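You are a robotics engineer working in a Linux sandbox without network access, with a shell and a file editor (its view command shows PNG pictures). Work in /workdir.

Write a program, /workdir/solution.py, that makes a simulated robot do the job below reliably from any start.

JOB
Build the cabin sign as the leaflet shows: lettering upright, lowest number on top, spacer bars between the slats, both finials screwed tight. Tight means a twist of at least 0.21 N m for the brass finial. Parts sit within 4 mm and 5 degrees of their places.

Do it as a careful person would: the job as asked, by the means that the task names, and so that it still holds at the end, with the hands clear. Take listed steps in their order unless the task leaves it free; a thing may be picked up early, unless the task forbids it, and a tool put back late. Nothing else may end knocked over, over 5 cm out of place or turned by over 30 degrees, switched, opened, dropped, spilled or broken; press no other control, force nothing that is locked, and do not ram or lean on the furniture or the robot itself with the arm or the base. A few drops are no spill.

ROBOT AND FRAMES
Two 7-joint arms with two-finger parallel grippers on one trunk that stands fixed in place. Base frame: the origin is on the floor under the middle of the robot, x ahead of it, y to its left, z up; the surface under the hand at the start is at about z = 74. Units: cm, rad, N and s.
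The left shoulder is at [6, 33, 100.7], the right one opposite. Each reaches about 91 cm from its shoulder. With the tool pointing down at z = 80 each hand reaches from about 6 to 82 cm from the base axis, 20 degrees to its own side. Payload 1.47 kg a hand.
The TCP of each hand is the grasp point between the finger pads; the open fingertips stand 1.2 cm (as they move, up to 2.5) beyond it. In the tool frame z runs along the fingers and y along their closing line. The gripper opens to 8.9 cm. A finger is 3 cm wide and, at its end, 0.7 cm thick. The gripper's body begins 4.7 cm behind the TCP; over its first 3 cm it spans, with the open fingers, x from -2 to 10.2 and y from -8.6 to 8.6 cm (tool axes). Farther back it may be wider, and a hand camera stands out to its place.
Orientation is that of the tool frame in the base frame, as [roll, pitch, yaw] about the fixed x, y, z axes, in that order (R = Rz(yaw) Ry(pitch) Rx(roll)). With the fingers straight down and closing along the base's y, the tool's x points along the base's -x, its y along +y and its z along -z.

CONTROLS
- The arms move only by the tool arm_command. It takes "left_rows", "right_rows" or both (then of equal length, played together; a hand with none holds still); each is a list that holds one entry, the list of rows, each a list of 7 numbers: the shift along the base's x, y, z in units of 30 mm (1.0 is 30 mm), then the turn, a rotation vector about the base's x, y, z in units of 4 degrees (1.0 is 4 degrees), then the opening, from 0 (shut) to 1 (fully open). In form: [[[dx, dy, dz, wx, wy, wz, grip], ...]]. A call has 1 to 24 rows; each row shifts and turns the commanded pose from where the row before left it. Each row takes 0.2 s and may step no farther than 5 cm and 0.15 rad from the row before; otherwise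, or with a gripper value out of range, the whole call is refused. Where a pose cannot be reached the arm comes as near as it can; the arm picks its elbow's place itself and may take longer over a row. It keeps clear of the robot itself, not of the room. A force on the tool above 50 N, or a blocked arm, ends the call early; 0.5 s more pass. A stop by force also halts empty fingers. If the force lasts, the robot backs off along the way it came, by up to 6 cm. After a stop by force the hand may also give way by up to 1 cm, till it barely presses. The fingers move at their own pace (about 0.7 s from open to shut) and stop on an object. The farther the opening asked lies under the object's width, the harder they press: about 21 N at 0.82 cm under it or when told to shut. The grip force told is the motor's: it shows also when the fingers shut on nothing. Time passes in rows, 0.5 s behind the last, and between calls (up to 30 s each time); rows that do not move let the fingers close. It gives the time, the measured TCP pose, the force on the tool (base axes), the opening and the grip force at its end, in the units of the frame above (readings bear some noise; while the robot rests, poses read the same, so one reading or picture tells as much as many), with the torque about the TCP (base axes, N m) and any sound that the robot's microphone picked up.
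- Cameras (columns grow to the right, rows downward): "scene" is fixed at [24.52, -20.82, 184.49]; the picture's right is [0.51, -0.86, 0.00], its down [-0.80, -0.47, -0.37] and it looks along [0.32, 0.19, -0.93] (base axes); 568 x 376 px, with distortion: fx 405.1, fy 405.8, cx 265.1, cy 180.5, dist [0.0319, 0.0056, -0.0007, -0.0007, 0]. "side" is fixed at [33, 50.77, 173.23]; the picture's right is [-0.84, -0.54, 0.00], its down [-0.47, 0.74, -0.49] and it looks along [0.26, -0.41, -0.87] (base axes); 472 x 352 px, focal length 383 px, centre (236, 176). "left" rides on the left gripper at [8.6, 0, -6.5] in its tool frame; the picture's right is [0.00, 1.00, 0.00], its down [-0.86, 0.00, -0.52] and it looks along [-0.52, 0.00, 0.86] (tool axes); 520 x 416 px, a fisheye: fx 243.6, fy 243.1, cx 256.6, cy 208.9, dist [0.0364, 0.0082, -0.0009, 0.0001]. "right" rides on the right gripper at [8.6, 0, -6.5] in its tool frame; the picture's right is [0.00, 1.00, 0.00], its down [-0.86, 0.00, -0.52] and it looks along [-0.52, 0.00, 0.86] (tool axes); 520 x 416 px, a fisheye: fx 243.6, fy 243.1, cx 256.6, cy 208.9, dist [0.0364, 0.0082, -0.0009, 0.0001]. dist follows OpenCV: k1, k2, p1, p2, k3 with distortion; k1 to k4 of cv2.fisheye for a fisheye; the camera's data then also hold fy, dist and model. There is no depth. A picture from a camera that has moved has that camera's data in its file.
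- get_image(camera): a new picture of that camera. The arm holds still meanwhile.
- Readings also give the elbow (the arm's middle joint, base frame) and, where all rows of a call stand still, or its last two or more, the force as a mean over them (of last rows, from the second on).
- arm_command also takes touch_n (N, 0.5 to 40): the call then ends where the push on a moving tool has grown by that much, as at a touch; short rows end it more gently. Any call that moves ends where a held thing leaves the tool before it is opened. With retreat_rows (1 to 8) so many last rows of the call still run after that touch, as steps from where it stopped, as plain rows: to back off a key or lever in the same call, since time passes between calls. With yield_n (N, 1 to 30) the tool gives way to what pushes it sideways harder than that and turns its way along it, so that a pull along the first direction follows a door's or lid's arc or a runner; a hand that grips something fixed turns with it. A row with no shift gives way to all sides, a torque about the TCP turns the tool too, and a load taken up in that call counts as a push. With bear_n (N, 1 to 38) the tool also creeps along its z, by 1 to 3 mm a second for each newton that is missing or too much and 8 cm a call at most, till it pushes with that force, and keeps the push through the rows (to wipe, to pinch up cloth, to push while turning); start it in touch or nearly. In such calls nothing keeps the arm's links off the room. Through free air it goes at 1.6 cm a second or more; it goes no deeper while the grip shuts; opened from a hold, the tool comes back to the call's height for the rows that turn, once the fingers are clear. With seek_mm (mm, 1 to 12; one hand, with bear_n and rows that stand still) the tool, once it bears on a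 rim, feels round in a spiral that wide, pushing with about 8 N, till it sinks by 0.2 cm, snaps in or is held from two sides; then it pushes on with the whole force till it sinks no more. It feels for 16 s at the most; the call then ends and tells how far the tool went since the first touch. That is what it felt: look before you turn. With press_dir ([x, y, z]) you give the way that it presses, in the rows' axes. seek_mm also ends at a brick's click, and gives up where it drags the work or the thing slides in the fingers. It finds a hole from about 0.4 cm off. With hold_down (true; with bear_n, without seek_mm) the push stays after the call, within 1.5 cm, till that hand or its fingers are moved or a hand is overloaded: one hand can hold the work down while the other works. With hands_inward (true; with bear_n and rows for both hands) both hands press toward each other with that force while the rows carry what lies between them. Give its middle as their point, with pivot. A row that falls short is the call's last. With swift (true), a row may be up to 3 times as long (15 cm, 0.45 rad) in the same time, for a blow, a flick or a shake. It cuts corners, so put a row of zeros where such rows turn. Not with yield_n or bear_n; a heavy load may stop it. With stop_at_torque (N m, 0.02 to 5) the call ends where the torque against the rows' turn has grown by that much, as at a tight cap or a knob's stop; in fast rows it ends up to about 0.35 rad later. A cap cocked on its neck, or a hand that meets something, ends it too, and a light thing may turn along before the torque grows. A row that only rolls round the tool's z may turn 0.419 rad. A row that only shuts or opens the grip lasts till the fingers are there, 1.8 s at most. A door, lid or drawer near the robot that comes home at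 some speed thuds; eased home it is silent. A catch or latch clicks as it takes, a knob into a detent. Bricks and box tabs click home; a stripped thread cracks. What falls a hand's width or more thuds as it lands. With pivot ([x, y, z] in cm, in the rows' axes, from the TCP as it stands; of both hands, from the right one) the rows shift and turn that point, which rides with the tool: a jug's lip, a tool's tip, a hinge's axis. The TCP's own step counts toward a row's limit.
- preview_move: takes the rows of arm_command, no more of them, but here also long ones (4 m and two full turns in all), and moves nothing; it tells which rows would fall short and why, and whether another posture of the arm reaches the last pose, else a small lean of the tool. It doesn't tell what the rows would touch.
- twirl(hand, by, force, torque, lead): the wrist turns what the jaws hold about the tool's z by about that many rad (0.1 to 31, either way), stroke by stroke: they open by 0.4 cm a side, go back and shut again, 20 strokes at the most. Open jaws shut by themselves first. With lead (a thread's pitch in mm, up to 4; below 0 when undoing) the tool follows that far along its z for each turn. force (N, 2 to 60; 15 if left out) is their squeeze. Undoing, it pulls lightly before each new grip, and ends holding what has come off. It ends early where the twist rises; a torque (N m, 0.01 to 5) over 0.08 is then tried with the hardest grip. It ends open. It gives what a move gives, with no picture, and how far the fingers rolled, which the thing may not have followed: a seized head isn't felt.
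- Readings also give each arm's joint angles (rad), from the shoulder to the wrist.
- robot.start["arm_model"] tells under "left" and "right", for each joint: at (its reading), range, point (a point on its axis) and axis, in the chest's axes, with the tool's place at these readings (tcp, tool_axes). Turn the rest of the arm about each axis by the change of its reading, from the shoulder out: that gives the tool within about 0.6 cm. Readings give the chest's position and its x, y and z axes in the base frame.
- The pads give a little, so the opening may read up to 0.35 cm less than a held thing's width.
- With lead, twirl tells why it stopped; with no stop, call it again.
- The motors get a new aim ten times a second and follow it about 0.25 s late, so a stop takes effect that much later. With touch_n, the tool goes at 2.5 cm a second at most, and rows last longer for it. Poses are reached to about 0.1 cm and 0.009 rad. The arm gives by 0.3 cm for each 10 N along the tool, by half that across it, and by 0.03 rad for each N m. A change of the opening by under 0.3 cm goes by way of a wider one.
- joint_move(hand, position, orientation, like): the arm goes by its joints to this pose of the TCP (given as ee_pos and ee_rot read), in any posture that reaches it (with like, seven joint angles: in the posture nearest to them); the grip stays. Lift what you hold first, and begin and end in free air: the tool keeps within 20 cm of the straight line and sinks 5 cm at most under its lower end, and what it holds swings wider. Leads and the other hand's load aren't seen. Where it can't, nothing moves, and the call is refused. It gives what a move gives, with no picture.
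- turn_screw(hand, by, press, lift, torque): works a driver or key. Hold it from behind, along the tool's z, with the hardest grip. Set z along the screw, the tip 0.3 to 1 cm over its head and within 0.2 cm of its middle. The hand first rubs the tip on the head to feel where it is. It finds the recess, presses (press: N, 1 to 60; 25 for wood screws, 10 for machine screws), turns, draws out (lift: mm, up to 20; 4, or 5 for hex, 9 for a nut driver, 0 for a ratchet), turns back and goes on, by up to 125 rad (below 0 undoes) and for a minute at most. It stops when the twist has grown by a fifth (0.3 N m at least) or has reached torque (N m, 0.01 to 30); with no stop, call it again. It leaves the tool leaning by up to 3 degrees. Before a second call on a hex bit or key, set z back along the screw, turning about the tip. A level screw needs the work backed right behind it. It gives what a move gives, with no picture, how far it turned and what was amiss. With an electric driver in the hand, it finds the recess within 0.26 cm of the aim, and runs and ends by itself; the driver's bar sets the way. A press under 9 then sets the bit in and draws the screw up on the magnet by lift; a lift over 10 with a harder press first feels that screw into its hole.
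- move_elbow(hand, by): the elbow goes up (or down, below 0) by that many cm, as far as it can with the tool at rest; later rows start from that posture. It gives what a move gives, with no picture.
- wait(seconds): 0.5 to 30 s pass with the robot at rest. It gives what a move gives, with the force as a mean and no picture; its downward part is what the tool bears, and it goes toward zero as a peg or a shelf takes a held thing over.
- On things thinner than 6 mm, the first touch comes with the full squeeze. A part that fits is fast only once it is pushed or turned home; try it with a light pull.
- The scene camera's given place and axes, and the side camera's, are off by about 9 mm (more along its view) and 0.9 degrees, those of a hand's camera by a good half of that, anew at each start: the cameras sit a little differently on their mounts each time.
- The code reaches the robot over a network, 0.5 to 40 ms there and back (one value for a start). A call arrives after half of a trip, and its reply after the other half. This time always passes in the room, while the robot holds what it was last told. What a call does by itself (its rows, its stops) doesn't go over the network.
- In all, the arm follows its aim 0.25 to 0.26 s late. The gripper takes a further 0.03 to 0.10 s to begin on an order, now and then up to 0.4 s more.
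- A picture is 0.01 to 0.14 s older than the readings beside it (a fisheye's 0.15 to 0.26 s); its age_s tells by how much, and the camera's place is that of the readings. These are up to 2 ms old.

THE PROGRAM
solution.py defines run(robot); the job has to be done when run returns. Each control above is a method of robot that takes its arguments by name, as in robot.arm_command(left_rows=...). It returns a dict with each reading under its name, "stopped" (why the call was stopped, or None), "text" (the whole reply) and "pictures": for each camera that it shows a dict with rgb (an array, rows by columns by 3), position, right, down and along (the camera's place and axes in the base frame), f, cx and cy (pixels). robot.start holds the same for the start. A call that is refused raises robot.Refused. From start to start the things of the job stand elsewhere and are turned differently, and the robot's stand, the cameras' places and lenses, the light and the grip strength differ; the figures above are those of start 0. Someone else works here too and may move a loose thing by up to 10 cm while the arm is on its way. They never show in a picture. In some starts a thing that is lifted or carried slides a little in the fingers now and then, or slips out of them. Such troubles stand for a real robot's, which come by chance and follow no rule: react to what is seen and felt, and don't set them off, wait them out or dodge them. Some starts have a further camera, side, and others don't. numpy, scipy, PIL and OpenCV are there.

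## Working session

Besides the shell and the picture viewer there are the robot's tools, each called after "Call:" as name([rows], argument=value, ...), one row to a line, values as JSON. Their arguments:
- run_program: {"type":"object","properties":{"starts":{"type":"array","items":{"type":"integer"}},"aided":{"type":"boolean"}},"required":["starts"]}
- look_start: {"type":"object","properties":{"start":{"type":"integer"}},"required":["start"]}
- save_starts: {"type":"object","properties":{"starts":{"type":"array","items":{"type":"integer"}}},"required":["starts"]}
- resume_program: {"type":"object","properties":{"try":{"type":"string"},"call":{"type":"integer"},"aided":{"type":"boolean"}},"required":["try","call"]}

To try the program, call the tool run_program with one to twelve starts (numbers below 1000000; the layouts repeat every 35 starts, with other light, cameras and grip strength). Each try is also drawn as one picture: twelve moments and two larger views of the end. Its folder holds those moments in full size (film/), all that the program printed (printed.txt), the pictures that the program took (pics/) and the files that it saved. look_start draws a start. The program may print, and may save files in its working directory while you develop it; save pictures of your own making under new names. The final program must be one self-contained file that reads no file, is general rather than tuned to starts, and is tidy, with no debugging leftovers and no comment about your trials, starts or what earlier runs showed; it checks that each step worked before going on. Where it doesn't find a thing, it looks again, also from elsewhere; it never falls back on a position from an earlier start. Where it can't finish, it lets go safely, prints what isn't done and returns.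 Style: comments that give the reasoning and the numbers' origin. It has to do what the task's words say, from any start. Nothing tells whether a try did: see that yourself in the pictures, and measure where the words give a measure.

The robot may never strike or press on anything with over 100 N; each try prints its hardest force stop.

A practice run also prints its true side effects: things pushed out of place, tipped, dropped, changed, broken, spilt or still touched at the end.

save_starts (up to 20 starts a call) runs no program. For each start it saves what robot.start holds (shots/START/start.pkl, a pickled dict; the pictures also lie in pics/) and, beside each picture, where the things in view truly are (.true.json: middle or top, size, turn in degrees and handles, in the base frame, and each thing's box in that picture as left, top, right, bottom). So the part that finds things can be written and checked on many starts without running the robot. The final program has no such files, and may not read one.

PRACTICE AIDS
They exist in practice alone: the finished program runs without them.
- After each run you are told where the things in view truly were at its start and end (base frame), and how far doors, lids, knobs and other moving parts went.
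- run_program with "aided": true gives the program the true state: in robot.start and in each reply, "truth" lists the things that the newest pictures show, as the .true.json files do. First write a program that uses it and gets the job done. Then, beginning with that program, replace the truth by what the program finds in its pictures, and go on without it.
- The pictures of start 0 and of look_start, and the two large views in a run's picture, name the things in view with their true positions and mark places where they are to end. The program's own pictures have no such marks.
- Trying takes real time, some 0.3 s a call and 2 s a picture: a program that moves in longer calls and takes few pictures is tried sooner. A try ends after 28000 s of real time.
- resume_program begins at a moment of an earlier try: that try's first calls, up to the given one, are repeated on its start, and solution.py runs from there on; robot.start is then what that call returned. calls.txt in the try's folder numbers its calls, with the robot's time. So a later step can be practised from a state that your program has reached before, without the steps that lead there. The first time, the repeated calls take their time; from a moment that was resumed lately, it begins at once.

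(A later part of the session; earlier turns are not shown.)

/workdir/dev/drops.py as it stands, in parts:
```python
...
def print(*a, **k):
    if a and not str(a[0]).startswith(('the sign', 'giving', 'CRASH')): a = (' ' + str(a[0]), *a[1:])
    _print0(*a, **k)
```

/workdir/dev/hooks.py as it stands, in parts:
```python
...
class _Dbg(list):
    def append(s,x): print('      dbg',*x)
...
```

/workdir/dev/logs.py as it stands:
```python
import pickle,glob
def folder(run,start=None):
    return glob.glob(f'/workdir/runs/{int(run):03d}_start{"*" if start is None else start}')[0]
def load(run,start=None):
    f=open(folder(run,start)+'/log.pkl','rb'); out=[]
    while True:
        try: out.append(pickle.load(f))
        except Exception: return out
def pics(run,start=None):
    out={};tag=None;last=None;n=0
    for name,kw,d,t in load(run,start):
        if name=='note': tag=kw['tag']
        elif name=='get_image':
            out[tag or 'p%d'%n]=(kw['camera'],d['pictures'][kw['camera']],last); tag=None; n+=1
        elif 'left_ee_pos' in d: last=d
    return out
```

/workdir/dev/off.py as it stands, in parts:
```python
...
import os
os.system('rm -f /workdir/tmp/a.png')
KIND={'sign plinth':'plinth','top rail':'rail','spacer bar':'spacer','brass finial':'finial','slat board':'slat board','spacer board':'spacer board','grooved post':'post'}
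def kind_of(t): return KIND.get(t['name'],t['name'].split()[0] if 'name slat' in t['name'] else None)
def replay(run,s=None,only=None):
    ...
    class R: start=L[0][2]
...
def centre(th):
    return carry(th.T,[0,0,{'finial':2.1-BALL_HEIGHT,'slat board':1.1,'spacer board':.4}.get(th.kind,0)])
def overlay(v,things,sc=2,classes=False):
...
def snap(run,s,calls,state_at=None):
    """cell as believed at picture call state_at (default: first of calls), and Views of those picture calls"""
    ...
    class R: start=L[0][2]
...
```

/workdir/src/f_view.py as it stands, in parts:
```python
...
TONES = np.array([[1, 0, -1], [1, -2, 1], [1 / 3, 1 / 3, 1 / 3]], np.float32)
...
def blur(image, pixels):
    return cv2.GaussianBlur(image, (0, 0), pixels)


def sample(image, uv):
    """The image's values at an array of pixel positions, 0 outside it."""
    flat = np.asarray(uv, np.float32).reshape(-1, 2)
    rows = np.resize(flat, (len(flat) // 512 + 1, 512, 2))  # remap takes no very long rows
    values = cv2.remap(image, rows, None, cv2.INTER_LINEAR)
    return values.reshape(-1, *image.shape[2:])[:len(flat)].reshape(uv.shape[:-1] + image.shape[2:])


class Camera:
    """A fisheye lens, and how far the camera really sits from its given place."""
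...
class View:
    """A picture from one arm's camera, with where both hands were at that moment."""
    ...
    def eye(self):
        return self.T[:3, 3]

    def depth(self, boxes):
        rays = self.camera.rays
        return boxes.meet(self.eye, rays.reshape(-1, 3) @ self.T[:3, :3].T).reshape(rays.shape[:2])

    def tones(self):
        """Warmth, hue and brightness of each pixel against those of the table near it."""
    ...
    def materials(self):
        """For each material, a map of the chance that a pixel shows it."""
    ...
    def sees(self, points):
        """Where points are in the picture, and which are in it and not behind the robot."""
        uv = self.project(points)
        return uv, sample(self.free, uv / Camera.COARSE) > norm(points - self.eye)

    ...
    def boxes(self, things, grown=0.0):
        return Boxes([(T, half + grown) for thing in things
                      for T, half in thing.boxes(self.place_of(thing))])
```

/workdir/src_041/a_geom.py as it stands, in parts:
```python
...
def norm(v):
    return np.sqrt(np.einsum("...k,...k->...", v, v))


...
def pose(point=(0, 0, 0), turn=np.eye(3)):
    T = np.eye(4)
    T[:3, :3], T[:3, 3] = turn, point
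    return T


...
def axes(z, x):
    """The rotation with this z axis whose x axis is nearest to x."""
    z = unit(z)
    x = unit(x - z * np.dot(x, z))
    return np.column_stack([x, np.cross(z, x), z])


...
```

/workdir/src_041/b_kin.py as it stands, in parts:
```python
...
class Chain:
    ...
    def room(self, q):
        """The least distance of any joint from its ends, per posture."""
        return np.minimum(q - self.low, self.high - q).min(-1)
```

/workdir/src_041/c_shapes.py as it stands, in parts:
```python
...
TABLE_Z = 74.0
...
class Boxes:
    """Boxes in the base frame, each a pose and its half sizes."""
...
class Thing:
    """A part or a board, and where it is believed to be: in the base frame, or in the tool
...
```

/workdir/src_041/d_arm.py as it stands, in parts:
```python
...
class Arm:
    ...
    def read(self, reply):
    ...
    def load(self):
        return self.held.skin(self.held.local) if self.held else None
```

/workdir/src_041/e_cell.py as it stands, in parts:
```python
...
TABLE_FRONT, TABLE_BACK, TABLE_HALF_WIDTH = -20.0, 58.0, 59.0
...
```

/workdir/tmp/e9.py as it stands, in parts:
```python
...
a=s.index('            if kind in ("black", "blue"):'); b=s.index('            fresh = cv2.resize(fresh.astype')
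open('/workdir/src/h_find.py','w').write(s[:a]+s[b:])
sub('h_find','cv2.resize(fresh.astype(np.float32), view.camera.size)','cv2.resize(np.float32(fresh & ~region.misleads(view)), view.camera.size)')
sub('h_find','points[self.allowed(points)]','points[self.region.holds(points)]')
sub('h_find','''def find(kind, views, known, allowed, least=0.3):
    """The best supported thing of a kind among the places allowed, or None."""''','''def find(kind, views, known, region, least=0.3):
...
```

View /workdir/runs/042_start2015/pics/000_scene.png

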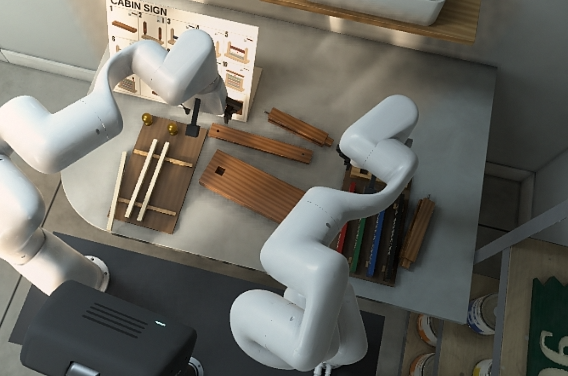

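```bash
cd /workdir && cat src/f_view.py && cat dev/mont.py && cat dev/surv.py
```

```text
# --------------------------------------------------------------------------------------
# The hand cameras and their pictures.
# --------------------------------------------------------------------------------------
MOUNT = pose((8.6, 0, -6.5), rot(-31.15 * DEG * Y) @ rot(90 * DEG * Z))  # as documented
# A pixel's warmth (R - B), hue (R - 2G + B) and brightness, on a logarithmic scale and less
# those of the grey table, hardly depend on the light or the camera. Each material is a mixture
# of normal distributions fitted to its pixels: weight, means, deviations, correlations.
TONES = np.array([[1, 0, -1], [1, -2, 1], [1 / 3, 1 / 3, 1 / 3]], np.float32)
MATERIALS = [
    ("table", 0.03, (-0.038, -0.007, -0.192), (0.082, 0.016, 0.279), (0.56, -0.89, -0.51)),
    ("table", 0.05, (0.034, 0.003, -0.492), (0.032, 0.016, 0.212), (0.11, -0.54, 0.01)),
    ("table", 0.93, (-0.004, -0.001, -0.005), (0.018, 0.011, 0.089), (0.07, -0.11, -0.04)),
    ("wood", 0.15, (0.465, 0.027, -0.788), (0.194, 0.034, 0.341), (-0.33, -0.62, -0.06)),
    ("wood", 0.64, (0.660, -0.011, -0.399), (0.098, 0.038, 0.133), (-0.88, -0.56, 0.46)),
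    ("wood", 0.22, (0.371, 0.057, -0.155), (0.121, 0.019, 0.193), (-0.42, -0.78, 0.28)),
    ("board", 0.23, (0.273, 0.010, -0.999), (0.146, 0.036, 0.513), (-0.01, -0.82, -0.12)),
    ("board", 0.77, (0.349, 0.005, -0.694), (0.055, 0.023, 0.209), (-0.40, 0.06, -0.11)),
    ("pine", 1.00, (0.511, -0.093, -0.274), (0.090, 0.037, 0.300), (-0.75, -0.23, -0.12)),
    ("cream", 0.15, (0.204, -0.064, -0.304), (0.066, 0.034, 0.187), (-0.60, -0.58, 0.55)),
    ("cream", 0.85, (0.109, -0.036, 0.199), (0.060, 0.029, 0.110), (-0.71, 0.02, -0.15)),
    ("washed", 0.30, (-0.020, -0.020, 0.190), (0.045, 0.040, 0.055), (-0.30, 0.30, -0.30)),
    ("brass", 1.00, (1.142, -0.608, -0.798), (0.230, 0.132, 0.386), (-0.90, -0.82, 0.57)),
    ("red", 0.10, (0.896, 0.527, -1.599), (0.190, 0.192, 0.354), (0.77, 0.21, -0.10)),
    ("red", 0.90, (0.997, 0.759, -0.737), (0.257, 0.235, 0.216), (0.92, -0.82, -0.69)),
    ("green", 0.57, (0.054, -0.500, -0.973), (0.148, 0.212, 0.319), (0.63, -0.19, 0.51)),
    ("green", 0.43, (-0.218, -0.793, -0.792), (0.063, 0.114, 0.105), (0.86, 0.23, 0.44)),
    ("blue", 0.34, (-0.370, 0.112, -0.756), (0.166, 0.057, 0.430), (-0.42, 0.20, -0.32)),
    ("blue", 0.66, (-0.830, 0.065, -0.706), (0.145, 0.057, 0.236), (0.83, 0.32, 0.56)),
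    ("black", 0.32, (0.052, 0.016, -1.463), (0.109, 0.056, 0.217), (-0.51, 0.53, -0.52)),
    ("black", 0.68, (0.035, -0.013, -1.151), (0.043, 0.029, 0.216), (-0.12, -0.06, 0.38)),
]


def blur(image, pixels):
    return cv2.GaussianBlur(image, (0, 0), pixels)


def sample(image, uv):
    """The image's values at an array of pixel positions, 0 outside it."""
    flat = np.asarray(uv, np.float32).reshape(-1, 2)
    rows = np.resize(flat, (len(flat) // 512 + 1, 512, 2))  # remap takes no very long rows
    values = cv2.remap(image, rows, None, cv2.INTER_LINEAR)
    return values.reshape(-1, *image.shape[2:])[:len(flat)].reshape(uv.shape[:-1] + image.shape[2:])


class Camera:
    """A fisheye lens, and how far the camera really sits from its given place."""
    COARSE = 2  # pixels from one ray to the next, for maps that need no detail

    def __init__(self, picture):
        self.size = picture["rgb"].shape[1::-1]
        self.focal = np.array([picture["f"], picture["fy"]])
        self.centre = np.array([picture["cx"], picture["cy"]]) - 0.5  # pixel centres are whole
        self.dist = picture["dist"]
        self.fix = np.eye(4)  # the error of its mount, in its own frame
        self.offset = np.eye(4)  # the error of its arm's footing, along and about the base's axes
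        grid = np.dstack(np.meshgrid(*(np.arange(0.5, n, self.COARSE) for n in self.size)))
        plane, angles = (grid - self.centre) / self.focal, np.linspace(0, 1.5, 300)
        angle = np.interp(norm(plane), self.bent(angles), angles)
        self.rays = np.dstack([unit(plane) * np.sin(angle)[..., None], np.cos(angle)])
        # Beyond 60 degrees from its axis the lens shows black.
        self.lit = (angle < 1.04) & (grid > 2).all(2) & (grid < np.subtract(self.size, 3)).all(2)

    def move(self, step):
        self.fix, self.offset = self.fix @ small_move(step[:6]), self.offset @ small_move(step[6:])

    def placed(self, given):
        return pose(given[:3, 3] + self.offset[:3, 3], self.offset[:3, :3] @ given[:3, :3])

    def bent(self, angle):
        k, square = self.dist, angle * angle
        return angle * (1 + square * (k[0] + square * (k[1] + square * (k[2] + square * k[3]))))

    def pixels(self, points):
        radius = np.sqrt(points[..., 0] ** 2 + points[..., 1] ** 2) + 1e-9
        scale = self.bent(np.minimum(np.arctan2(radius, points[..., 2]), 1.5)) / radius
        return points[..., :2] * scale[..., None] * self.focal + self.centre


class View:
    """A picture from one arm's camera, with where both hands were at that moment."""

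    def __init__(self, arm, picture):
        self.camera = arm.camera
        turn = np.column_stack([picture["right"], picture["down"], picture["along"]])
        self.given = pose(picture["position"], rot(rotvec(turn)))
        self.nudge = np.eye(4)  # what is left of the camera's errors at this place
        arm.locate(self.given)
        self.tools = {hand: hand.tool for hand in (arm, arm.other)}
        self.image = blur(picture["rgb"].astype(np.float32), 0.6)
        # How far each ray gets before it meets the robot. The first nine boxes of a hand are
        # all that its own camera sees of it.
        parts = [(T, half + 0.25) for T, half in arm.boxes()[:9] + arm.other.boxes()]
        depth = np.where(self.camera.lit, self.depth(Boxes(parts)), 0)
        self.free = ndimage.minimum_filter(depth, 3).astype(np.float32)
        self.brightness = np.log(self.image.mean(2) + 12)
        self.chance = self.materials()

    @property
    def T(self):
        return self.camera.placed(self.given) @ self.camera.fix @ self.nudge

    def move(self, step):
        self.nudge = self.nudge @ small_move(step)

    @property
    def eye(self):
        return self.T[:3, 3]

    def depth(self, boxes):
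        rays = self.camera.rays
        return boxes.meet(self.eye, rays.reshape(-1, 3) @ self.T[:3, :3].T).reshape(rays.shape[:2])

    def tones(self):
        """Warmth, hue and brightness of each pixel against those of the table near it."""
        tones = np.log(self.image + 12) @ TONES.T  # 12 grey levels drown the grain in the dark
        rays = self.camera.rays @ self.T[:3, :3].T
        spot = self.eye + rays * (TABLE_Z - self.eye[2]) / np.minimum(rays[..., 2:], -0.01)
        few = cv2.resize(tones, self.free.shape[::-1])
        grey = (norm(few[..., :2]) < 0.24) & (few[..., 2] > np.log(50)) & (self.free > 200)
        table = grey & (np.abs(spot[..., 0] - 62) < 30) & (np.abs(spot[..., 1]) < 56)
        chosen = next(mask for mask in (table, grey, self.camera.lit) if mask.sum() > 500)
        usual = np.median(few[chosen], 0)
        off = few - usual
        # Paper, floor and deep shadows would mislead; daylight shifts the warmth, not the hue.
        plain = table & (np.abs(off) < [0.13, 0.03, 0.7]).all(2)
        sums = cv2.resize(np.dstack([off * plain[..., None], plain]), None, fx=1 / 4, fy=1 / 4,
                          interpolation=cv2.INTER_AREA)
        sums = blur(sums, 4)
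        return tones - usual - cv2.resize(sums[..., :3] / (sums[..., 3:] + 0.01), self.camera.size)

    def materials(self):
        """For each material, a map of the chance that a pixel shows it."""
        tones = self.tones()
        density = collections.defaultdict(float)
        for name, share, mean, deviation, (a, b, c) in MATERIALS:
            root = np.diag(deviation) @ np.linalg.cholesky([[1, a, b], [a, 1, c], [b, c, 1]])
            off = cv2.transform(tones, np.linalg.solve(root, np.c_[np.eye(3), np.negative(mean)]))
            square = np.minimum(np.einsum("ijk,ijk->ij", off, off), 60)
            density[name] += np.float32(share / np.linalg.det(root)) * np.exp(-square / 2)
        # Overexposure washes the colour out of cream, from about 220 grey levels on.
        density["cream"] += density.pop("washed") * (self.image.max(2) > 220)
        total = sum(density.values()) + 0.5  # the remainder: none of these
        steel = np.clip((0.55 - tones[..., 0]) / 0.45, 0, 1)  # it only has to be told from wood
        return {"steel": steel, **{name: value / total for name, value in density.items()}}

    def project(self, points):
        return self.camera.pixels(carry(inv(self.T), points))

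    def sees(self, points):
        """Where points are in the picture, and which are in it and not behind the robot."""
        uv = self.project(points)
        return uv, sample(self.free, uv / Camera.COARSE) > norm(points - self.eye)

    def place_of(self, thing):
        return self.tools[thing.holder] @ thing.local if thing.holder else thing.local

    def boxes(self, things, grown=0.0):
        return Boxes([(T, half + grown) for thing in things
                      for T, half in thing.boxes(self.place_of(thing))])
import sys
from PIL import Image, ImageDraw
def mont(files,out,cols=3,scale=1.0,labels=None):
    ims=[Image.open(f).convert('RGB') if isinstance(f,str) else f for f in files]
    ims=[i.resize((int(i.width*scale),int(i.height*scale)),Image.LANCZOS) for i in ims]
    w=max(i.width for i in ims);h=max(i.height for i in ims)
    rows=(len(ims)+cols-1)//cols
    M=Image.new('RGB',(w*cols,h*rows))
    for k,i in enumerate(ims):
        M.paste(i,((k%cols)*w,(k//cols)*h))
        l=labels[k] if labels else (files[k][-40:] if isinstance(files[k],str) else str(k))
        ImageDraw.Draw(M).text(((k%cols)*w+3,(k//cols)*h+3),l,fill=(255,255,0))
    M.save(out)
if __name__=='__main__':
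    mont(sys.argv[4:],sys.argv[1],int(sys.argv[2]),float(sys.argv[3]))
# survey regression on logged pictures: surv.py run:start ...
exec(open('/workdir/dev/off.py').read()); from truth import things as TT
def logged(run,s):
    L=load(run,s)
    class R: start=L[0][2]
    cell=Builder(R); views=[]
    for name,kw,d,t in L:
        if name=='note' and kw['tag']=='ck': break
        if name=='note' or 'refused' in d: continue
        if name=='get_image':
            if kw['camera'] in('left','right'): views.append(View(getattr(cell,kw['camera']),d['pictures'][kw['camera']])); views[-1].side=kw['camera']
        else:
            for a in cell.arms: a.read(d)
    return cell,views
def compare(things,s,tol=.22):
    out=[]
    for t in TT(int(s)%35):
        k=kind_of(t); c=[th for th in things if th.kind==k]
        if not k: continue
        th=min(c,key=lambda th:norm(centre(th)-t['centre'])); e=centre(th)-t['centre']
        if norm(e)>tol*(2 if 'board' in k else 1): out.append(f'{k}{e}{"L" if th.level else ""}{"S" if th.sure else ""}')
        elif not th.level: out.append(f'({k} leans; tilt {t["tilt"]})')
    return out
if __name__=='__main__':
  for a in sys.argv[1:]:
    run,s=a.split(':'); cell,views=logged(run,s); t0=time.time()
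    k=2+sum(v.side=='right' for v in views[2:4]); n=k
    while n<len(views) and views[n].side=='left': n+=1
    while n<len(views) and views[n].side=='right' and views[n].given[2,2]<-0.97 and abs(views[n].given[2,3]-114)<1: n+=1
    tours=iter([views[:k],views[k:n]]); circ=iter([views[-4:-2],views[-2:]])
    cell.tour=lambda *a:next(tours); cell.circle=lambda *a,**k:next(circ); cell.seek=lambda t:print('  SEEK',t)
    for arm in cell.arms: arm.line=lambda *a,**k:None
    cell.survey(); print(a,round(time.time()-t0),*compare(cell.things,s),flush=True)
```

```bash
cd /workdir && export OMP_NUM_THREADS=1 && cat > tmp/q1.py <<'E'
exec(open('/workdir/dev/off.py').read())
c,views,tr=replay(42,2015,only=range(8))
ims=[]
for k in (2,3,6,7):
    v=views[k]; print(k,v.eye)
    ims+= [overlay(v,[],1),overlay(v,[],1,True)]
W=Image.new('RGB',(520*4,416*2))
for i,im in enumerate(ims): W.paste(im,(520*(i//2),416*(i%2)))
W.resize((1664,666)).save('tmp/a.png')
E
python tmp/q1.py
```

```text
2 [ 52.24 -23.04 114.68]
3 [ 44.2  -30.   114.66]
6 [ 52.99  42.72 114.04]
7 [ 51.02  62.75 113.94]
```

View /workdir/tmp/a.png

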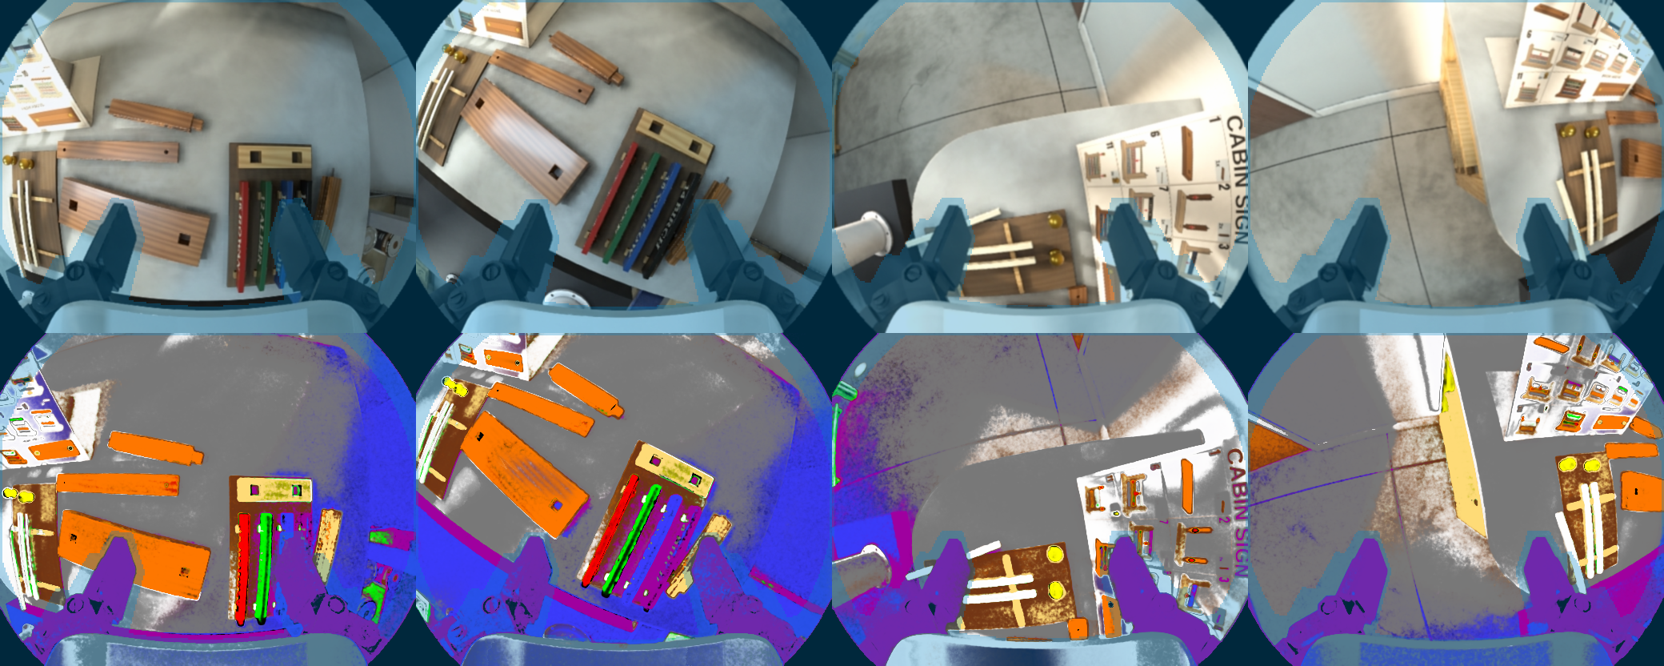

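```bash
cd /workdir && export OMP_NUM_THREADS=1 && cat > tmp/q2.py <<'E'
exec(open('/workdir/dev/off.py').read())
c,views,tr=replay(42,2015,only=range(8))
for k in (2,3):
    v=views[k]; raw=blur(np.log(v.image+12)@TONES.T,2); t=blur(v.tones(),2)
    for x in (35,60,75):
      for y in (10,0,-10,-20,-30,-40,-50,-56,-62):
        p=np.array([[x,y,TABLE_Z]]); uv,ok=v.sees(p)
        if ok[0] and k==2: print(k,x,y,sample(v.image,uv)[0].round(),sample(raw,uv)[0],sample(t,uv)[0])
    for p in ([40.9,-50.4,77.5],[45,-50.4,77.5],[43,-5,77]):
        uv,ok=v.sees(np.array([p])); print('wood',ok,sample(v.image,uv)[0].round(),sample(raw,uv)[0],sample(t,uv)[0])
E
python tmp/q2.py; cat dev/colours.py | head -60; ls tmp/*.pkl
```

```text
2 35 10 [216. 222. 215.] [ 0.   -0.06  5.42] [-0.02  0.01  0.25]
2 35 -10 [154. 123.  99.] [0.4  0.   4.92] [ 0.39  0.07 -0.06]
2 35 -20 [146. 114.  85.] [ 0.5  -0.04  4.77] [ 0.51  0.04 -0.06]
2 35 -30 [80. 72. 61.] [ 0.24 -0.02  4.51] [ 0.25  0.06 -0.27]
2 35 -56 [ 97. 113. 118.] [-0.17 -0.1   4.78] [-0.2  -0.02 -0.06]
2 35 -62 [101. 120. 124.] [-0.19 -0.12  4.84] [-0.21 -0.04 -0.02]
2 60 10 [166. 166. 155.] [ 0.06 -0.06  5.15] [ 0.01  0.   -0.06]
2 60 0 [174. 175. 166.] [ 0.04 -0.06  5.21] [-0.01  0.    0.07]
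2 60 -10 [153. 151. 142.] [ 0.07 -0.04  5.07] [ 0.02  0.02 -0.03]
2 60 -20 [71. 60. 50.] [ 0.24 -0.02  4.58] [ 0.21  0.05 -0.48]
2 60 -30 [153. 158. 151.] [ 0.01 -0.07  5.11] [-0.    0.    0.03]
2 60 -40 [128. 146. 151.] [-0.15 -0.1   5.03] [-0.14 -0.01 -0.03]
2 60 -50 [124. 145. 150.] [-0.18 -0.11  5.02] [-0.16 -0.02  0.  ]
2 60 -56 [121. 143. 148.] [-0.19 -0.11  5.  ] [-0.19 -0.03  0.01]
2 60 -62 [117. 138. 144.] [-0.19 -0.11  4.97] [-0.22 -0.03 -0.04]
2 75 10 [147. 135. 109.] [ 0.27 -0.11  4.94] [ 0.17 -0.03 -0.16]
2 75 0 [125. 123. 110.] [ 0.12 -0.1   4.88] [ 0.04 -0.01 -0.16]
2 75 -10 [168. 171. 160.] [ 0.05 -0.08  5.18] [-0.01 -0.    0.09]
2 75 -20 [157. 159. 148.] [ 0.05 -0.07  5.11] [-0.  0.  0.]
2 75 -30 [150. 152. 142.] [ 0.05 -0.08  5.08] [0.01 0.   0.  ]
2 75 -40 [140. 145. 138.] [ 0.02 -0.08  5.03] [0.   0.   0.01]
2 75 -50 [129. 148. 153.] [-0.16 -0.09  5.04] [-0.15 -0.01  0.05]
2 75 -56 [122. 142. 147.] [-0.18 -0.1   5.  ] [-0.16 -0.02  0.02]
2 75 -62 [115. 135. 141.] [-0.18 -0.11  4.95] [-0.17 -0.03 -0.04]
wood [ True] [72. 55. 33.] [ 0.58 -0.16  4.21] [ 0.56 -0.08 -0.57]
wood [ True] [84. 63. 39.] [ 0.64 -0.15  4.25] [ 0.61 -0.07 -0.52]
wood [False] [26. 26. 23.] [ 0.07 -0.07  3.74] [ 0.06 -0.01 -1.31]
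wood [False] [46. 49. 49.] [-0.04 -0.05  4.1 ] [-0.05  0.03 -0.77]
wood [False] [41. 43. 41.] [ 0.09 -0.07  4.06] [ 0.08  0.01 -0.75]
wood [ True] [224. 214. 212.] [0.05 0.03 5.42] [0.03 0.1  0.31]
exec(open('/workdir/dev/fit0.py').read())
D=pickle.load(open('/workdir/tmp/lab7.pkl','rb'))
names=['table','wood','board','pine','cream','brass','red','green','blue','black']
out=[]
rays=None
for s,(th,F) in D.items():
    FIX.update(F); m=sum(T[:3,3] for k,T in th if 'board' in k)/2
    exec(open('/workdir/dev/label.py').read().split("if __name__")[0].split('\n',1)[1])
    others=[np.array(t['centre']) for t in truth_of(7,s) if t['tilt']>3 or 'post' in t['name']]
    for c,p,_ in pics(7,s).values():
        if c not in FIX: continue
        v=V(c,p)
        if rays is None:
            u,w=np.meshgrid(np.arange(520)+.5-p['cx'],np.arange(416)+.5-p['cy']); x,y=u/p['f'],w/p['fy']; r=np.hypot(x,y)
            t=np.linspace(0,1.5,500); k=p['dist']; th_=np.interp(r,t*(1+k[0]*t**2+k[1]*t**4+k[2]*t**6+k[3]*t**8),t)
            rays=np.stack([x/r*np.sin(th_),y/r*np.sin(th_),np.cos(th_)],-1)[::2,::2]
        C=v.T; d=rays@C[:3,:3].T; e=C[:3,3]
        dep=np.where(d[...,2]<-.05,(74-e[2])/d[...,2],1e3); P=e+d*dep[...,None]-m
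        lab=np.where((P[...,0]>-18)&(abs(P[...,1])<50)&((P[...,0]<17)|((P[...,0]<50)&(P[...,1]<-5))),0,-1)
        for o in others: lab[norm((P+m-o)[...,:2])<17]=-1
        for k,T in th:
            for mid,half,col in SHAPES[k].boxes:
                B=T@pose(mid); o=carry(inv(B),e); w=1/(d@B[:3,:3]+1e-12); a=(-o*w-half*abs(w)).max(-1); b=(-o*w+half*abs(w)).min(-1)
                hit=(a<b)&(a>0)&(a<dep); dep[hit]=a[hit]; lab[hit]=names.index(col)
        lab[v.mask[::2,::2]==0]=-1
        full=np.repeat(np.repeat(lab,2,0),2,1); full=np.roll(full,(0,0),(0,1))
        ok=(ndimage.minimum_filter(full,3,origin=0)==ndimage.maximum_filter(full,3,origin=0)); full[~ok]=-1
        out.append((s,c,p['rgb'],full.astype(np.int8),(e+d*np.where(d[...,2]<-.05,(74-e[2])/d[...,2],1e3)[...,None])[...,:2].astype(np.float16)))
pickle.dump(out,open('/workdir/tmp/col.pkl','wb'))
tmp/S7.pkl
tmp/col.pkl
tmp/det7_0.pkl
tmp/det7_1.pkl
tmp/det7_13.pkl
tmp/det7_16.pkl
tmp/det7_19.pkl
tmp/det7_2.pkl
tmp/det7_25.pkl
tmp/det7_26.pkl
tmp/det7_30.pkl
tmp/det7_34.pkl
tmp/det7_7.pkl
tmp/det7_9.pkl
tmp/ent.pkl
tmp/entr.pkl
tmp/faces.pkl
tmp/fit4.pkl
tmp/lab7.pkl
tmp/log.pkl
tmp/states.pkl
```

```bash
cd /workdir && ls -d runs/* | sed 's/runs.//; s/_start/:/' | awk -F: '$1>=26' | tr '\n' ' '; df -h /workdir | tail -1; sed -n 1,154p src/g_fit.py | grep -n "def \|class " ; sed -n '/^def edge_marks/,$p' src/g_fit.py; sed -n '/^class Boxes/,/^def /p' src/c_shapes.py src/a_geom.py | head -50
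```

```text
026:118 026:52 026:54 026:58 026:62 026:68 026:75 026:77 026:78 026:79 026:80 026:86 027:103 027:110 027:113 027:37 027:39 027:41 027:46 027:47 027:49 027:50 027:53 027:93 028:55 028:56 028:57 028:59 028:60 028:63 028:64 028:66 028:67 028:69 028:74 028:76 029:69 030:104 030:109 030:144 030:36 030:72 030:81 030:82 030:84 030:85 030:87 030:88 030:89 031:1050 031:1053 031:1055 031:1056 031:1057 031:1058 031:1059 031:1060 031:1063 031:1066 031:1070 031:1071 032:1056 032:1057 032:1071 033:1056 034:1071 035:1051 035:1052 035:1054 035:1061 035:1062 035:1064 035:1065 035:1067 035:1068 035:1069 035:1072 035:1073 036:1073 038:1064 038:1067 038:1069 038:1073 038:1074 038:1075 038:1076 038:1077 038:1078 038:1079 038:1080 038:1081 039:1079 040:1082 040:1083 040:1084 040:146 040:147 040:151 040:152 040:156 040:161 040:162 040:166 040:169 041:1084 041:152 041:2000 041:2001 041:2002 041:2003 041:2004 041:2005 041:2006 041:2008 041:2009 041:2010 042:2003 042:2011 042:2012 042:2013 042:2014 042:2015 042:2016 042:2017 042:2018 042:2019 042:2020 042:2021 908:1 908:31 /dev/vda        252G   22G   60G  27% /
6:class Trace:
9:    def __init__(self, view, thing, known):
36:    def profile(self, image, steps):
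40:    def agreement(self):
50:    def match(self, reach):
76:    def equations(self):
91:def stiffness(thing):
110:def fit(things, views, known, reaches, calibrate=False, nudge=False):
143:def edge_marks(thing, views, known):
151:def support(thing, views, known):
def edge_marks(thing, views, known):
    """For a thing's edge points in view: their agreement, which of them are on its rim, and
    which at its ends."""
    traces = [Trace(view, thing, known) for view in views]
    return [np.concatenate(column)
            for column in zip(*((trace.agreement(), trace.rim, trace.at_end) for trace in traces))]


def support(thing, views, known):
    """From 0 to 1: how much of a thing's rim the pictures show where it is believed to be."""
    marks, rim, _ = edge_marks(thing, views, known)
    return marks[rim].sum() / (rim.sum() + 8)  # a handful of points prove nothing
class Boxes:
    """Boxes in the base frame, each a pose and its half sizes."""

    def __init__(self, boxes):
        poses = np.reshape([T for T, _ in boxes], (-1, 4, 4))
        self.half = np.reshape([half for _, half in boxes], (-1, 1, 3))
        self.turn = poses[:, :3, :3]
        self.middle = poses[:, None, :3, 3]

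    def distance(self, points):
        """Signed distance from each point to the nearest box."""
        beyond = np.abs((points - self.middle) @ self.turn) - self.half
        outside = np.maximum(beyond, 0)
        distance = np.sqrt(np.einsum("bpk,bpk->bp", outside, outside))
        inside = np.maximum(np.maximum(beyond[..., 0], beyond[..., 1]), beyond[..., 2])
        return (distance + np.minimum(inside, 0)).min(0, initial=99.0)

    def meet(self, eye, ways):
        """How many times its way each ray from the eye goes before it meets a box (slab test)."""
        nearest = np.full(len(ways), 1e3)
        for turn, middle, half in zip(self.turn, self.middle, self.half):
            slowness = 1 / (turn.T @ ways.T + 1e-12)
            mid, spread = ((middle - eye) @ turn).T * slowness, half.T * np.abs(slowness)
            enter, leave = (mid - spread).max(0), (mid + spread).min(0)
            np.minimum(nearest, enter, out=nearest, where=(enter < leave) & (leave > 0))
        return nearest


def box_between(low, high):
```

```bash
cd /workdir && sed -n 6,50p src/g_fit.py; export OMP_NUM_THREADS=1 && mkdir -p tmp/lab && cat > tmp/mklab.py <<'E'
exec(open('/workdir/dev/off.py').read()); from truth import things as TT
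names=['table','wood','board','pine','cream','brass','red','green','blue','black']
keys={}
for d in sorted(glob.glob('/workdir/runs/0*_start*')):
    r,s=d.split('/')[-1].split('_start')
    if int(r)>=26: keys[int(s)]=int(r)
for i,(s,r) in enumerate(sorted(keys.items())):
    if i%2!=int(sys.argv[1]) or os.path.exists(f'/workdir/tmp/lab/{s}.pkl'): continue
    try:
        L=load(r,s); n=0; calls=[]
        for name,kw,d,t in L[1:]:
            if name=='note':
                if kw['tag']=='ck': break
                continue
            if 'refused' in d: continue
            n+=1
            if name=='get_image': calls.append(n)
        del L
        use=calls[:12] if s!=2015 else calls[:4]+calls[-13:-4]
        c,views=snap(r,s,use,state_at=calls[-1])
    except Exception as e: print(s,r,'err',repr(e)); continue
    tt=[t for t in TT(s%35) if kind_of(t)]
    good=[th for th in c.things if min(norm(centre(th)-t['centre']) for t in tt if kind_of(t)==th.kind)<(1.5 if s==2015 else .8)]
    miss=[np.array(t['centre']) for t in tt if min(norm(centre(th)-t['centre']) for th in good)>1.5]
    if s==2015:
        good.append(Thing('post',pose((40.9,-50.4,76.1),axes(X,Z)))); miss=[]
    out=[]
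    for v in views:
        rays=v.camera.rays@v.T[:3,:3].T
        dep=np.where(rays[...,2]<-.05,(TABLE_Z-v.eye[2])/np.minimum(rays[...,2],-.05),1e3); P=v.eye+rays*dep[...,None]; Q=P-c.middle
        lab=np.where((Q[...,0]>TABLE_FRONT+3)&(Q[...,0]<TABLE_BACK-3)&(Q[...,1]>-TABLE_HALF_WIDTH+3)&(Q[...,1]<42),0,-1)
        for o in miss: lab[norm((P-o)[...,:2])<17]=-1
        d=v.depth(Boxes([(c.room[-1][0],c.room[-1][1]+1)])); lab[d<dep]=-1
        ids=[('table','table')]
        for th in good:
            for (T,half),(_,_,col) in zip(th.boxes(),th.shape.boxes):
                if th.kind=='finial': T,half=th.T,np.ones(3)*1.0
                d=v.depth(Boxes([(T,half)])); hit=d<dep; dep[hit]=d[hit]
                key=(th.kind+str(good.index(th)),col)
                if key not in ids: ids.append(key)
                lab[hit]=ids.index(key)
        lab[v.free<60]=-1
        full=np.repeat(np.repeat(lab,2,0),2,1)
        full[ndimage.minimum_filter(full,3)!=ndimage.maximum_filter(full,3)]=-1
        v.lab=full.astype(np.int8); v.ids=ids; v.image=v.image.astype(np.float16); v.chance=v.brightness=v.tools=None
        out.append(v)
    pickle.dump([dict(vars(v),camera=vars(v.camera)) for v in out],open(f'/workdir/tmp/lab/{s}.pkl','wb'))
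    print(s,len(good),end='; ',flush=True)
E
(python tmp/mklab.py 0 > tmp/m0.txt 2>&1 & python tmp/mklab.py 1 > tmp/m1.txt 2>&1; wait); cat tmp/m0.txt tmp/m1.txt | cut -c1-1500; du -sh tmp/lab
```

```text
class Trace:
    """The edges that one thing should show in one picture."""

    def __init__(self, view, thing, known):
        self.view, self.thing = view, thing
        if thing.kind == "stud":  # it is part of a post, which must not seem to hide it
            known = [other for other in known if other.kind != "post"]
        T, known = view.place_of(thing), dict.fromkeys([thing, *known])
        points, along, out = thing.shape.outline(carry(inv(T), view.eye))
        uv, shown = view.sees(carry(T, points))
        run = (view.project(carry(T, points + 0.01 * along)) - uv) / 0.01
        shown &= norm(run) > 2  # pixels to the cm; less means that the edge is seen end on
        sights = carry(T, points + 0.05 * out) - view.eye
        shown[shown] = view.boxes(known).meet(view.eye, sights[shown]) > 1
        self.points, out, self.uv, self.run = points[shown], out[shown], uv[shown], unit(run[shown])
        across = self.run[:, ::-1] * [1, -1]
        beside = carry(T, self.points + 0.3 * out)
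        self.across = across * np.sign(((view.project(beside) - self.uv) * across).sum(1))[:, None]
        # From close by, edges are blurred and every error looms larger, so all lengths in the
        # picture count in units of this many pixels.
        self.zoom = np.hypot(1, 16 / norm(sights[shown]))[:, None]
        self.under = (out @ T[2, :3] < -0.4) & (thing.holder is None)
        self.at_end = np.abs(out @ thing.shape.long_axis) > 0.5
        # The rim: where the thing's own colour should end.
        colour = thing.shape.colour
        alike = [other for other in known if other.shape.colour == colour]
        own = Boxes([(pose(middle), half) for middle, half, c in thing.shape.boxes if c == colour])
        self.rim = view.boxes(alike).meet(view.eye, beside - view.eye) > 9
        self.rim &= (own.distance(self.points) < 0.01) | (thing.kind in ("finial", "stud"))

    def profile(self, image, steps):
        lines = self.uv[:, None] + np.asarray(steps)[:, None] * (self.zoom * self.across)[:, None]
        return sum(sample(image, lines + k * self.run[:, None]) for k in (-1, 0, 1)) / 3

    def agreement(self):
        """Per point, half for the thing's colour ending there and half for a crisp edge.
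        Edges inside the rim have only their crispness to show."""
        chance = self.profile(self.view.chance[self.thing.shape.colour], (-3, -1.8, 2, 3.5))
        self.match(2)
        crisp = self.weight * np.exp(-norm((self.found - self.uv) / self.zoom) ** 2)
        ends = chance @ [0.5, 0.5, -0.5, -0.5]
        return np.where(self.rim, np.where(self.under, ends, (ends + crisp) / 2),
                        1.5 * np.minimum(crisp, 0.5))

    def match(self, reach):
36 15; 39 14; 46 15; 49 15; 52 15; 54 15; 56 15; 58 15; 60 14; 63 15; 66 15; Traceback (most recent call last):
  File "/workdir/tmp/mklab.py", line 23, in <module>
    good=[th for th in c.things if min(norm(centre(th)-t['centre']) for t in tt if kind_of(t)==th.kind)<(1.5 if s==2015 else .8)]
                                   ~~~^^^^^^^^^^^^^^^^^^^^^^^^^^^^^^^^^^^^^^^^^^^^^^^^^^^^^^^^^^^^^^^^^
ValueError: min() iterable argument is empty
37 15; 41 15; 47 15; 50 15; 53 15; 55 15; 57 15; 59 15; 62 15; 64 15; 67 15; 69 29 err IndexError('list index out of range')
74 11; 76 15; 78 15; 80 15; 82 15; 85 15; 87 15; 89 15; Traceback (most recent call last):
  File "/workdir/tmp/mklab.py", line 23, in <module>
    good=[th for th in c.things if min(norm(centre(th)-t['centre']) for t in tt if kind_of(t)==th.kind)<(1.5 if s==2015 else .8)]
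                                   ~~~^^^^^^^^^^^^^^^^^^^^^^^^^^^^^^^^^^^^^^^^^^^^^^^^^^^^^^^^^^^^^^^^^
ValueError: min() iterable argument is empty
672M	tmp/lab
```

```bash
cd /workdir && export OMP_NUM_THREADS=1 && sed -i 's/good=\[th for th in c.things if min(norm(centre(th)-t\[.centre.\]) for t in tt if kind_of(t)==th.kind)/good=[th for th in c.things if min([norm(centre(th)-t["centre"]) for t in tt if kind_of(t)==th.kind],default=0)/' tmp/mklab.py && (python tmp/mklab.py 0 > tmp/m0.txt 2>&1 & python tmp/mklab.py 1 > tmp/m1.txt 2>&1; wait); cat tmp/m0.txt tmp/m1.txt | sed 's/[0-9]* 15; //g' | cut -c1-1500; ls tmp/lab | wc -l
cat > tmp/evlab.py <<'E'
exec(open('/workdir/dev/off.py').read())
def views_of(s):
    out=[]
    for d in pickle.load(open(f'/workdir/tmp/lab/{s}.pkl','rb')):
        v=View.__new__(View); vars(v).update(d); v.camera=Camera.__new__(Camera); vars(v.camera).update(d['camera']); v.image=v.image.astype(np.float32); out.append(v)
    return out
def score(s):
    acc=collections.defaultdict(lambda:np.zeros(2))
    for v in views_of(s):
        ch=v.materials()
        for i,(name,col) in enumerate(v.ids):
            m=v.lab==i
            if col in ch and col!='steel' and m.any(): acc[name,col]+=ch[col][m].sum(),m.sum()
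    return {k:a/b for k,(a,b) in acc.items() if b>100}
STARTS=sorted(int(f.split('/')[-1][:-4]) for f in glob.glob('/workdir/tmp/lab/*.pkl'))
if __name__=='__main__':
    import multiprocessing as mp
    if len(sys.argv)>2: exec(open(sys.argv[2]).read())
    with mp.Pool(2) as p: R=dict(zip(STARTS,p.map(score,STARTS)))
    pickle.dump(R,open(f'/workdir/tmp/ev_{sys.argv[1]}.pkl','wb'))
    by=collections.defaultdict(list)
    for s,r in R.items():
        for (name,col),x in r.items(): by[name.rstrip('0123456789'),col].append((x,s))
    for k,l in by.items():
        l.sort(); print(f'{k[0]:12} {k[1]:6} mean {np.mean([x for x,_ in l]):.3f}',*[f'{s}:{x:.2f}' for x,s in l[:6]])
E
time python tmp/evlab.py base
```

```text
1051 35 err FileNotFoundError(2, 'No such file or directory')
1053 31 err FileNotFoundError(2, 'No such file or directory')
1055 31 err FileNotFoundError(2, 'No such file or directory')
1059 31 err FileNotFoundError(2, 'No such file or directory')
1061 35 err FileNotFoundError(2, 'No such file or directory')
1063 31 err FileNotFoundError(2, 'No such file or directory')
1065 35 err FileNotFoundError(2, 'No such file or directory')
1071 34 err IndexError('list index out of range')
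1079 39 err IndexError('list index out of range')
2011 14; 2015 14; 69 29 err IndexError('list index out of range')
1050 31 err FileNotFoundError(2, 'No such file or directory')
1052 35 err FileNotFoundError(2, 'No such file or directory')
1054 35 err FileNotFoundError(2, 'No such file or directory')
1056 33 err IndexError('list index out of range')
1058 31 err FileNotFoundError(2, 'No such file or directory')
1060 31 err FileNotFoundError(2, 'No such file or directory')
1062 35 err FileNotFoundError(2, 'No such file or directory')
1066 31 err FileNotFoundError(2, 'No such file or directory')
1068 35 err FileNotFoundError(2, 'No such file or directory')
1070 31 err FileNotFoundError(2, 'No such file or directory')
1072 35 err FileNotFoundError(2, 'No such file or directory')
92
table        table  mean 0.959 74:0.65 2015:0.78 109:0.92 151:0.93 1076:0.94 55:0.94
slat board   board  mean 0.798 60:0.67 37:0.68 2016:0.69 39:0.70 2013:0.70 2019:0.72
slat board   pine   mean 0.920 2019:0.85 2013:0.86 109:0.88 1084:0.88 82:0.88 156:0.90
spacer board board  mean 0.878 60:0.79 2016:0.81 2015:0.82 2011:0.83 50:0.83 77:0.84
spacer board pine   mean 0.866 144:0.60 37:0.63 2016:0.65 2012:0.66 151:0.70 1067:0.71
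plinth       wood   mean 0.937 162:0.88 60:0.90 1084:0.90 1075:0.90 67:0.91 161:0.91
red          red    mean 0.819 74:0.59 37:0.70 2015:0.71 2016:0.73 2013:0.74 109:0.75
green        green  mean 0.799 74:0.53 2015:0.56 109:0.73 2016:0.73 2009:0.73 84:0.74
blue         blue   mean 0.833 109:0.74 2019:0.75 144:0.78 53:0.78 39:0.79 110:0.79
finial       brass  mean 0.964 60:0.87 1073:0.87 1084:0.88 1084:0.89 60:0.90 1073:0.90
spacer       cream  mean 0.876 1067:0.61 60:0.65 60:0.65 49:0.66 49:0.67 2015:0.67
rail         wood   mean 0.966 1075:0.91 47:0.92 1084:0.92 62:0.92 60:0.92 74:0.93
post         wood   mean 0.913 2015:0.08 1084:0.62 1075:0.66 2020:0.67 60:0.69 2001:0.71
black        black  mean 0.679 2018:0.57 1080:0.57 1081:0.58 1073:0.58 93:0.59 2019:0.59
real	0m32.868s
user	1m0.001s
sys	0m1.925s
```

```bash
cd /workdir && export OMP_NUM_THREADS=1 && cat > tmp/q3.py <<'E'
__name__='x'; exec(open('/workdir/tmp/evlab.py').read())
if len(sys.argv)>2: exec(open(sys.argv[2]).read())
ims=[]
for a in sys.argv[1].split(','):
    s,k=a.split(':'); v=views_of(int(s))[int(k)]; v.chance=v.materials()
    ims+=[overlay(v,[],1),overlay(v,[],1,True)]
W=Image.new('RGB',(520*(len(ims)//2),416*2))
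for i,im in enumerate(ims): W.paste(im,(520*(i//2),416*(i%2)))
W.resize((int(W.width*.7),int(W.height*.7))).save('tmp/a.png')
E
python tmp/q3.py 74:0,74:2,74:9,109:2
cat > tmp/q4.py <<'E'
__name__='x'; exec(open('/workdir/tmp/evlab.py').read())
rows=[]
for s in STARTS:
    best=None
    for v in views_of(s)[:4]:
        t=blur(np.log(v.image+12)@TONES.T,1.5)[(v.lab==0)]
        lo,med,hi=np.percentile(t[:,0],[3,50,97]); a,b=t[t[:,0]<=lo].mean(0),t[t[:,0]>=hi].mean(0)
        if best is None or hi-lo>best[0]: best=(round(float(hi-lo),2),s,np.median(t,0),a-np.median(t,0),b-np.median(t,0))
    rows.append(best)
rows.sort(key=lambda r:-r[0])
for r in rows[:10]: print(*r)
M=np.array([r[2] for r in rows]); print(M.min(0),M.max(0),np.sort(norm(M[:,:2]))[-5:])
E
python tmp/q4.py
```

```text
0.74 74 [0.16 0.   4.83] [-0.08 -0.   -0.15] [ 0.79 -0.   -0.25]
0.6 2015 [ 0.02 -0.08  5.06] [-0.22 -0.03 -0.09] [ 0.46 -0.02 -0.62]
0.18 109 [-0.   -0.02  4.98] [-0.04 -0.01  0.03] [ 0.15  0.02 -0.31]
0.18 151 [ 0.04 -0.1   4.99] [-0.11 -0.03 -0.15] [ 0.12  0.01 -0.42]
0.18 2019 [ 0.09 -0.05  5.13] [-0.09 -0.01  0.23] [ 0.14  0.02 -0.69]
0.17 2006 [ 0.01 -0.11  4.87] [-0.02 -0.01 -0.02] [ 0.17  0.02 -0.28]
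0.15 146 [ 0.1  -0.01  5.14] [-0.01 -0.01  0.13] [ 0.15  0.01 -0.29]
0.15 1084 [ 0.13 -0.01  5.16] [-0.11 -0.04 -0.09] [ 0.1   0.01 -0.23]
0.14 144 [ 0.03 -0.01  4.88] [-0.07 -0.02 -0.01] [0.09 0.01 0.01]
0.14 1075 [ 0.07 -0.06  5.07] [-0.1  -0.03  0.  ] [ 0.08  0.01 -0.19]
[-0.18 -0.11  4.74] [0.16 0.02 5.37] [0.16 0.16 0.17 0.19 0.19]
```

View /workdir/tmp/a.png

```text
The path /workdir/tmp/a.png does not exist. Please provide a valid path.
```

```bash
cd /workdir && export OMP_NUM_THREADS=1 && python tmp/q3.py 74:0,74:2,109:2
```

```text
(no output)
```

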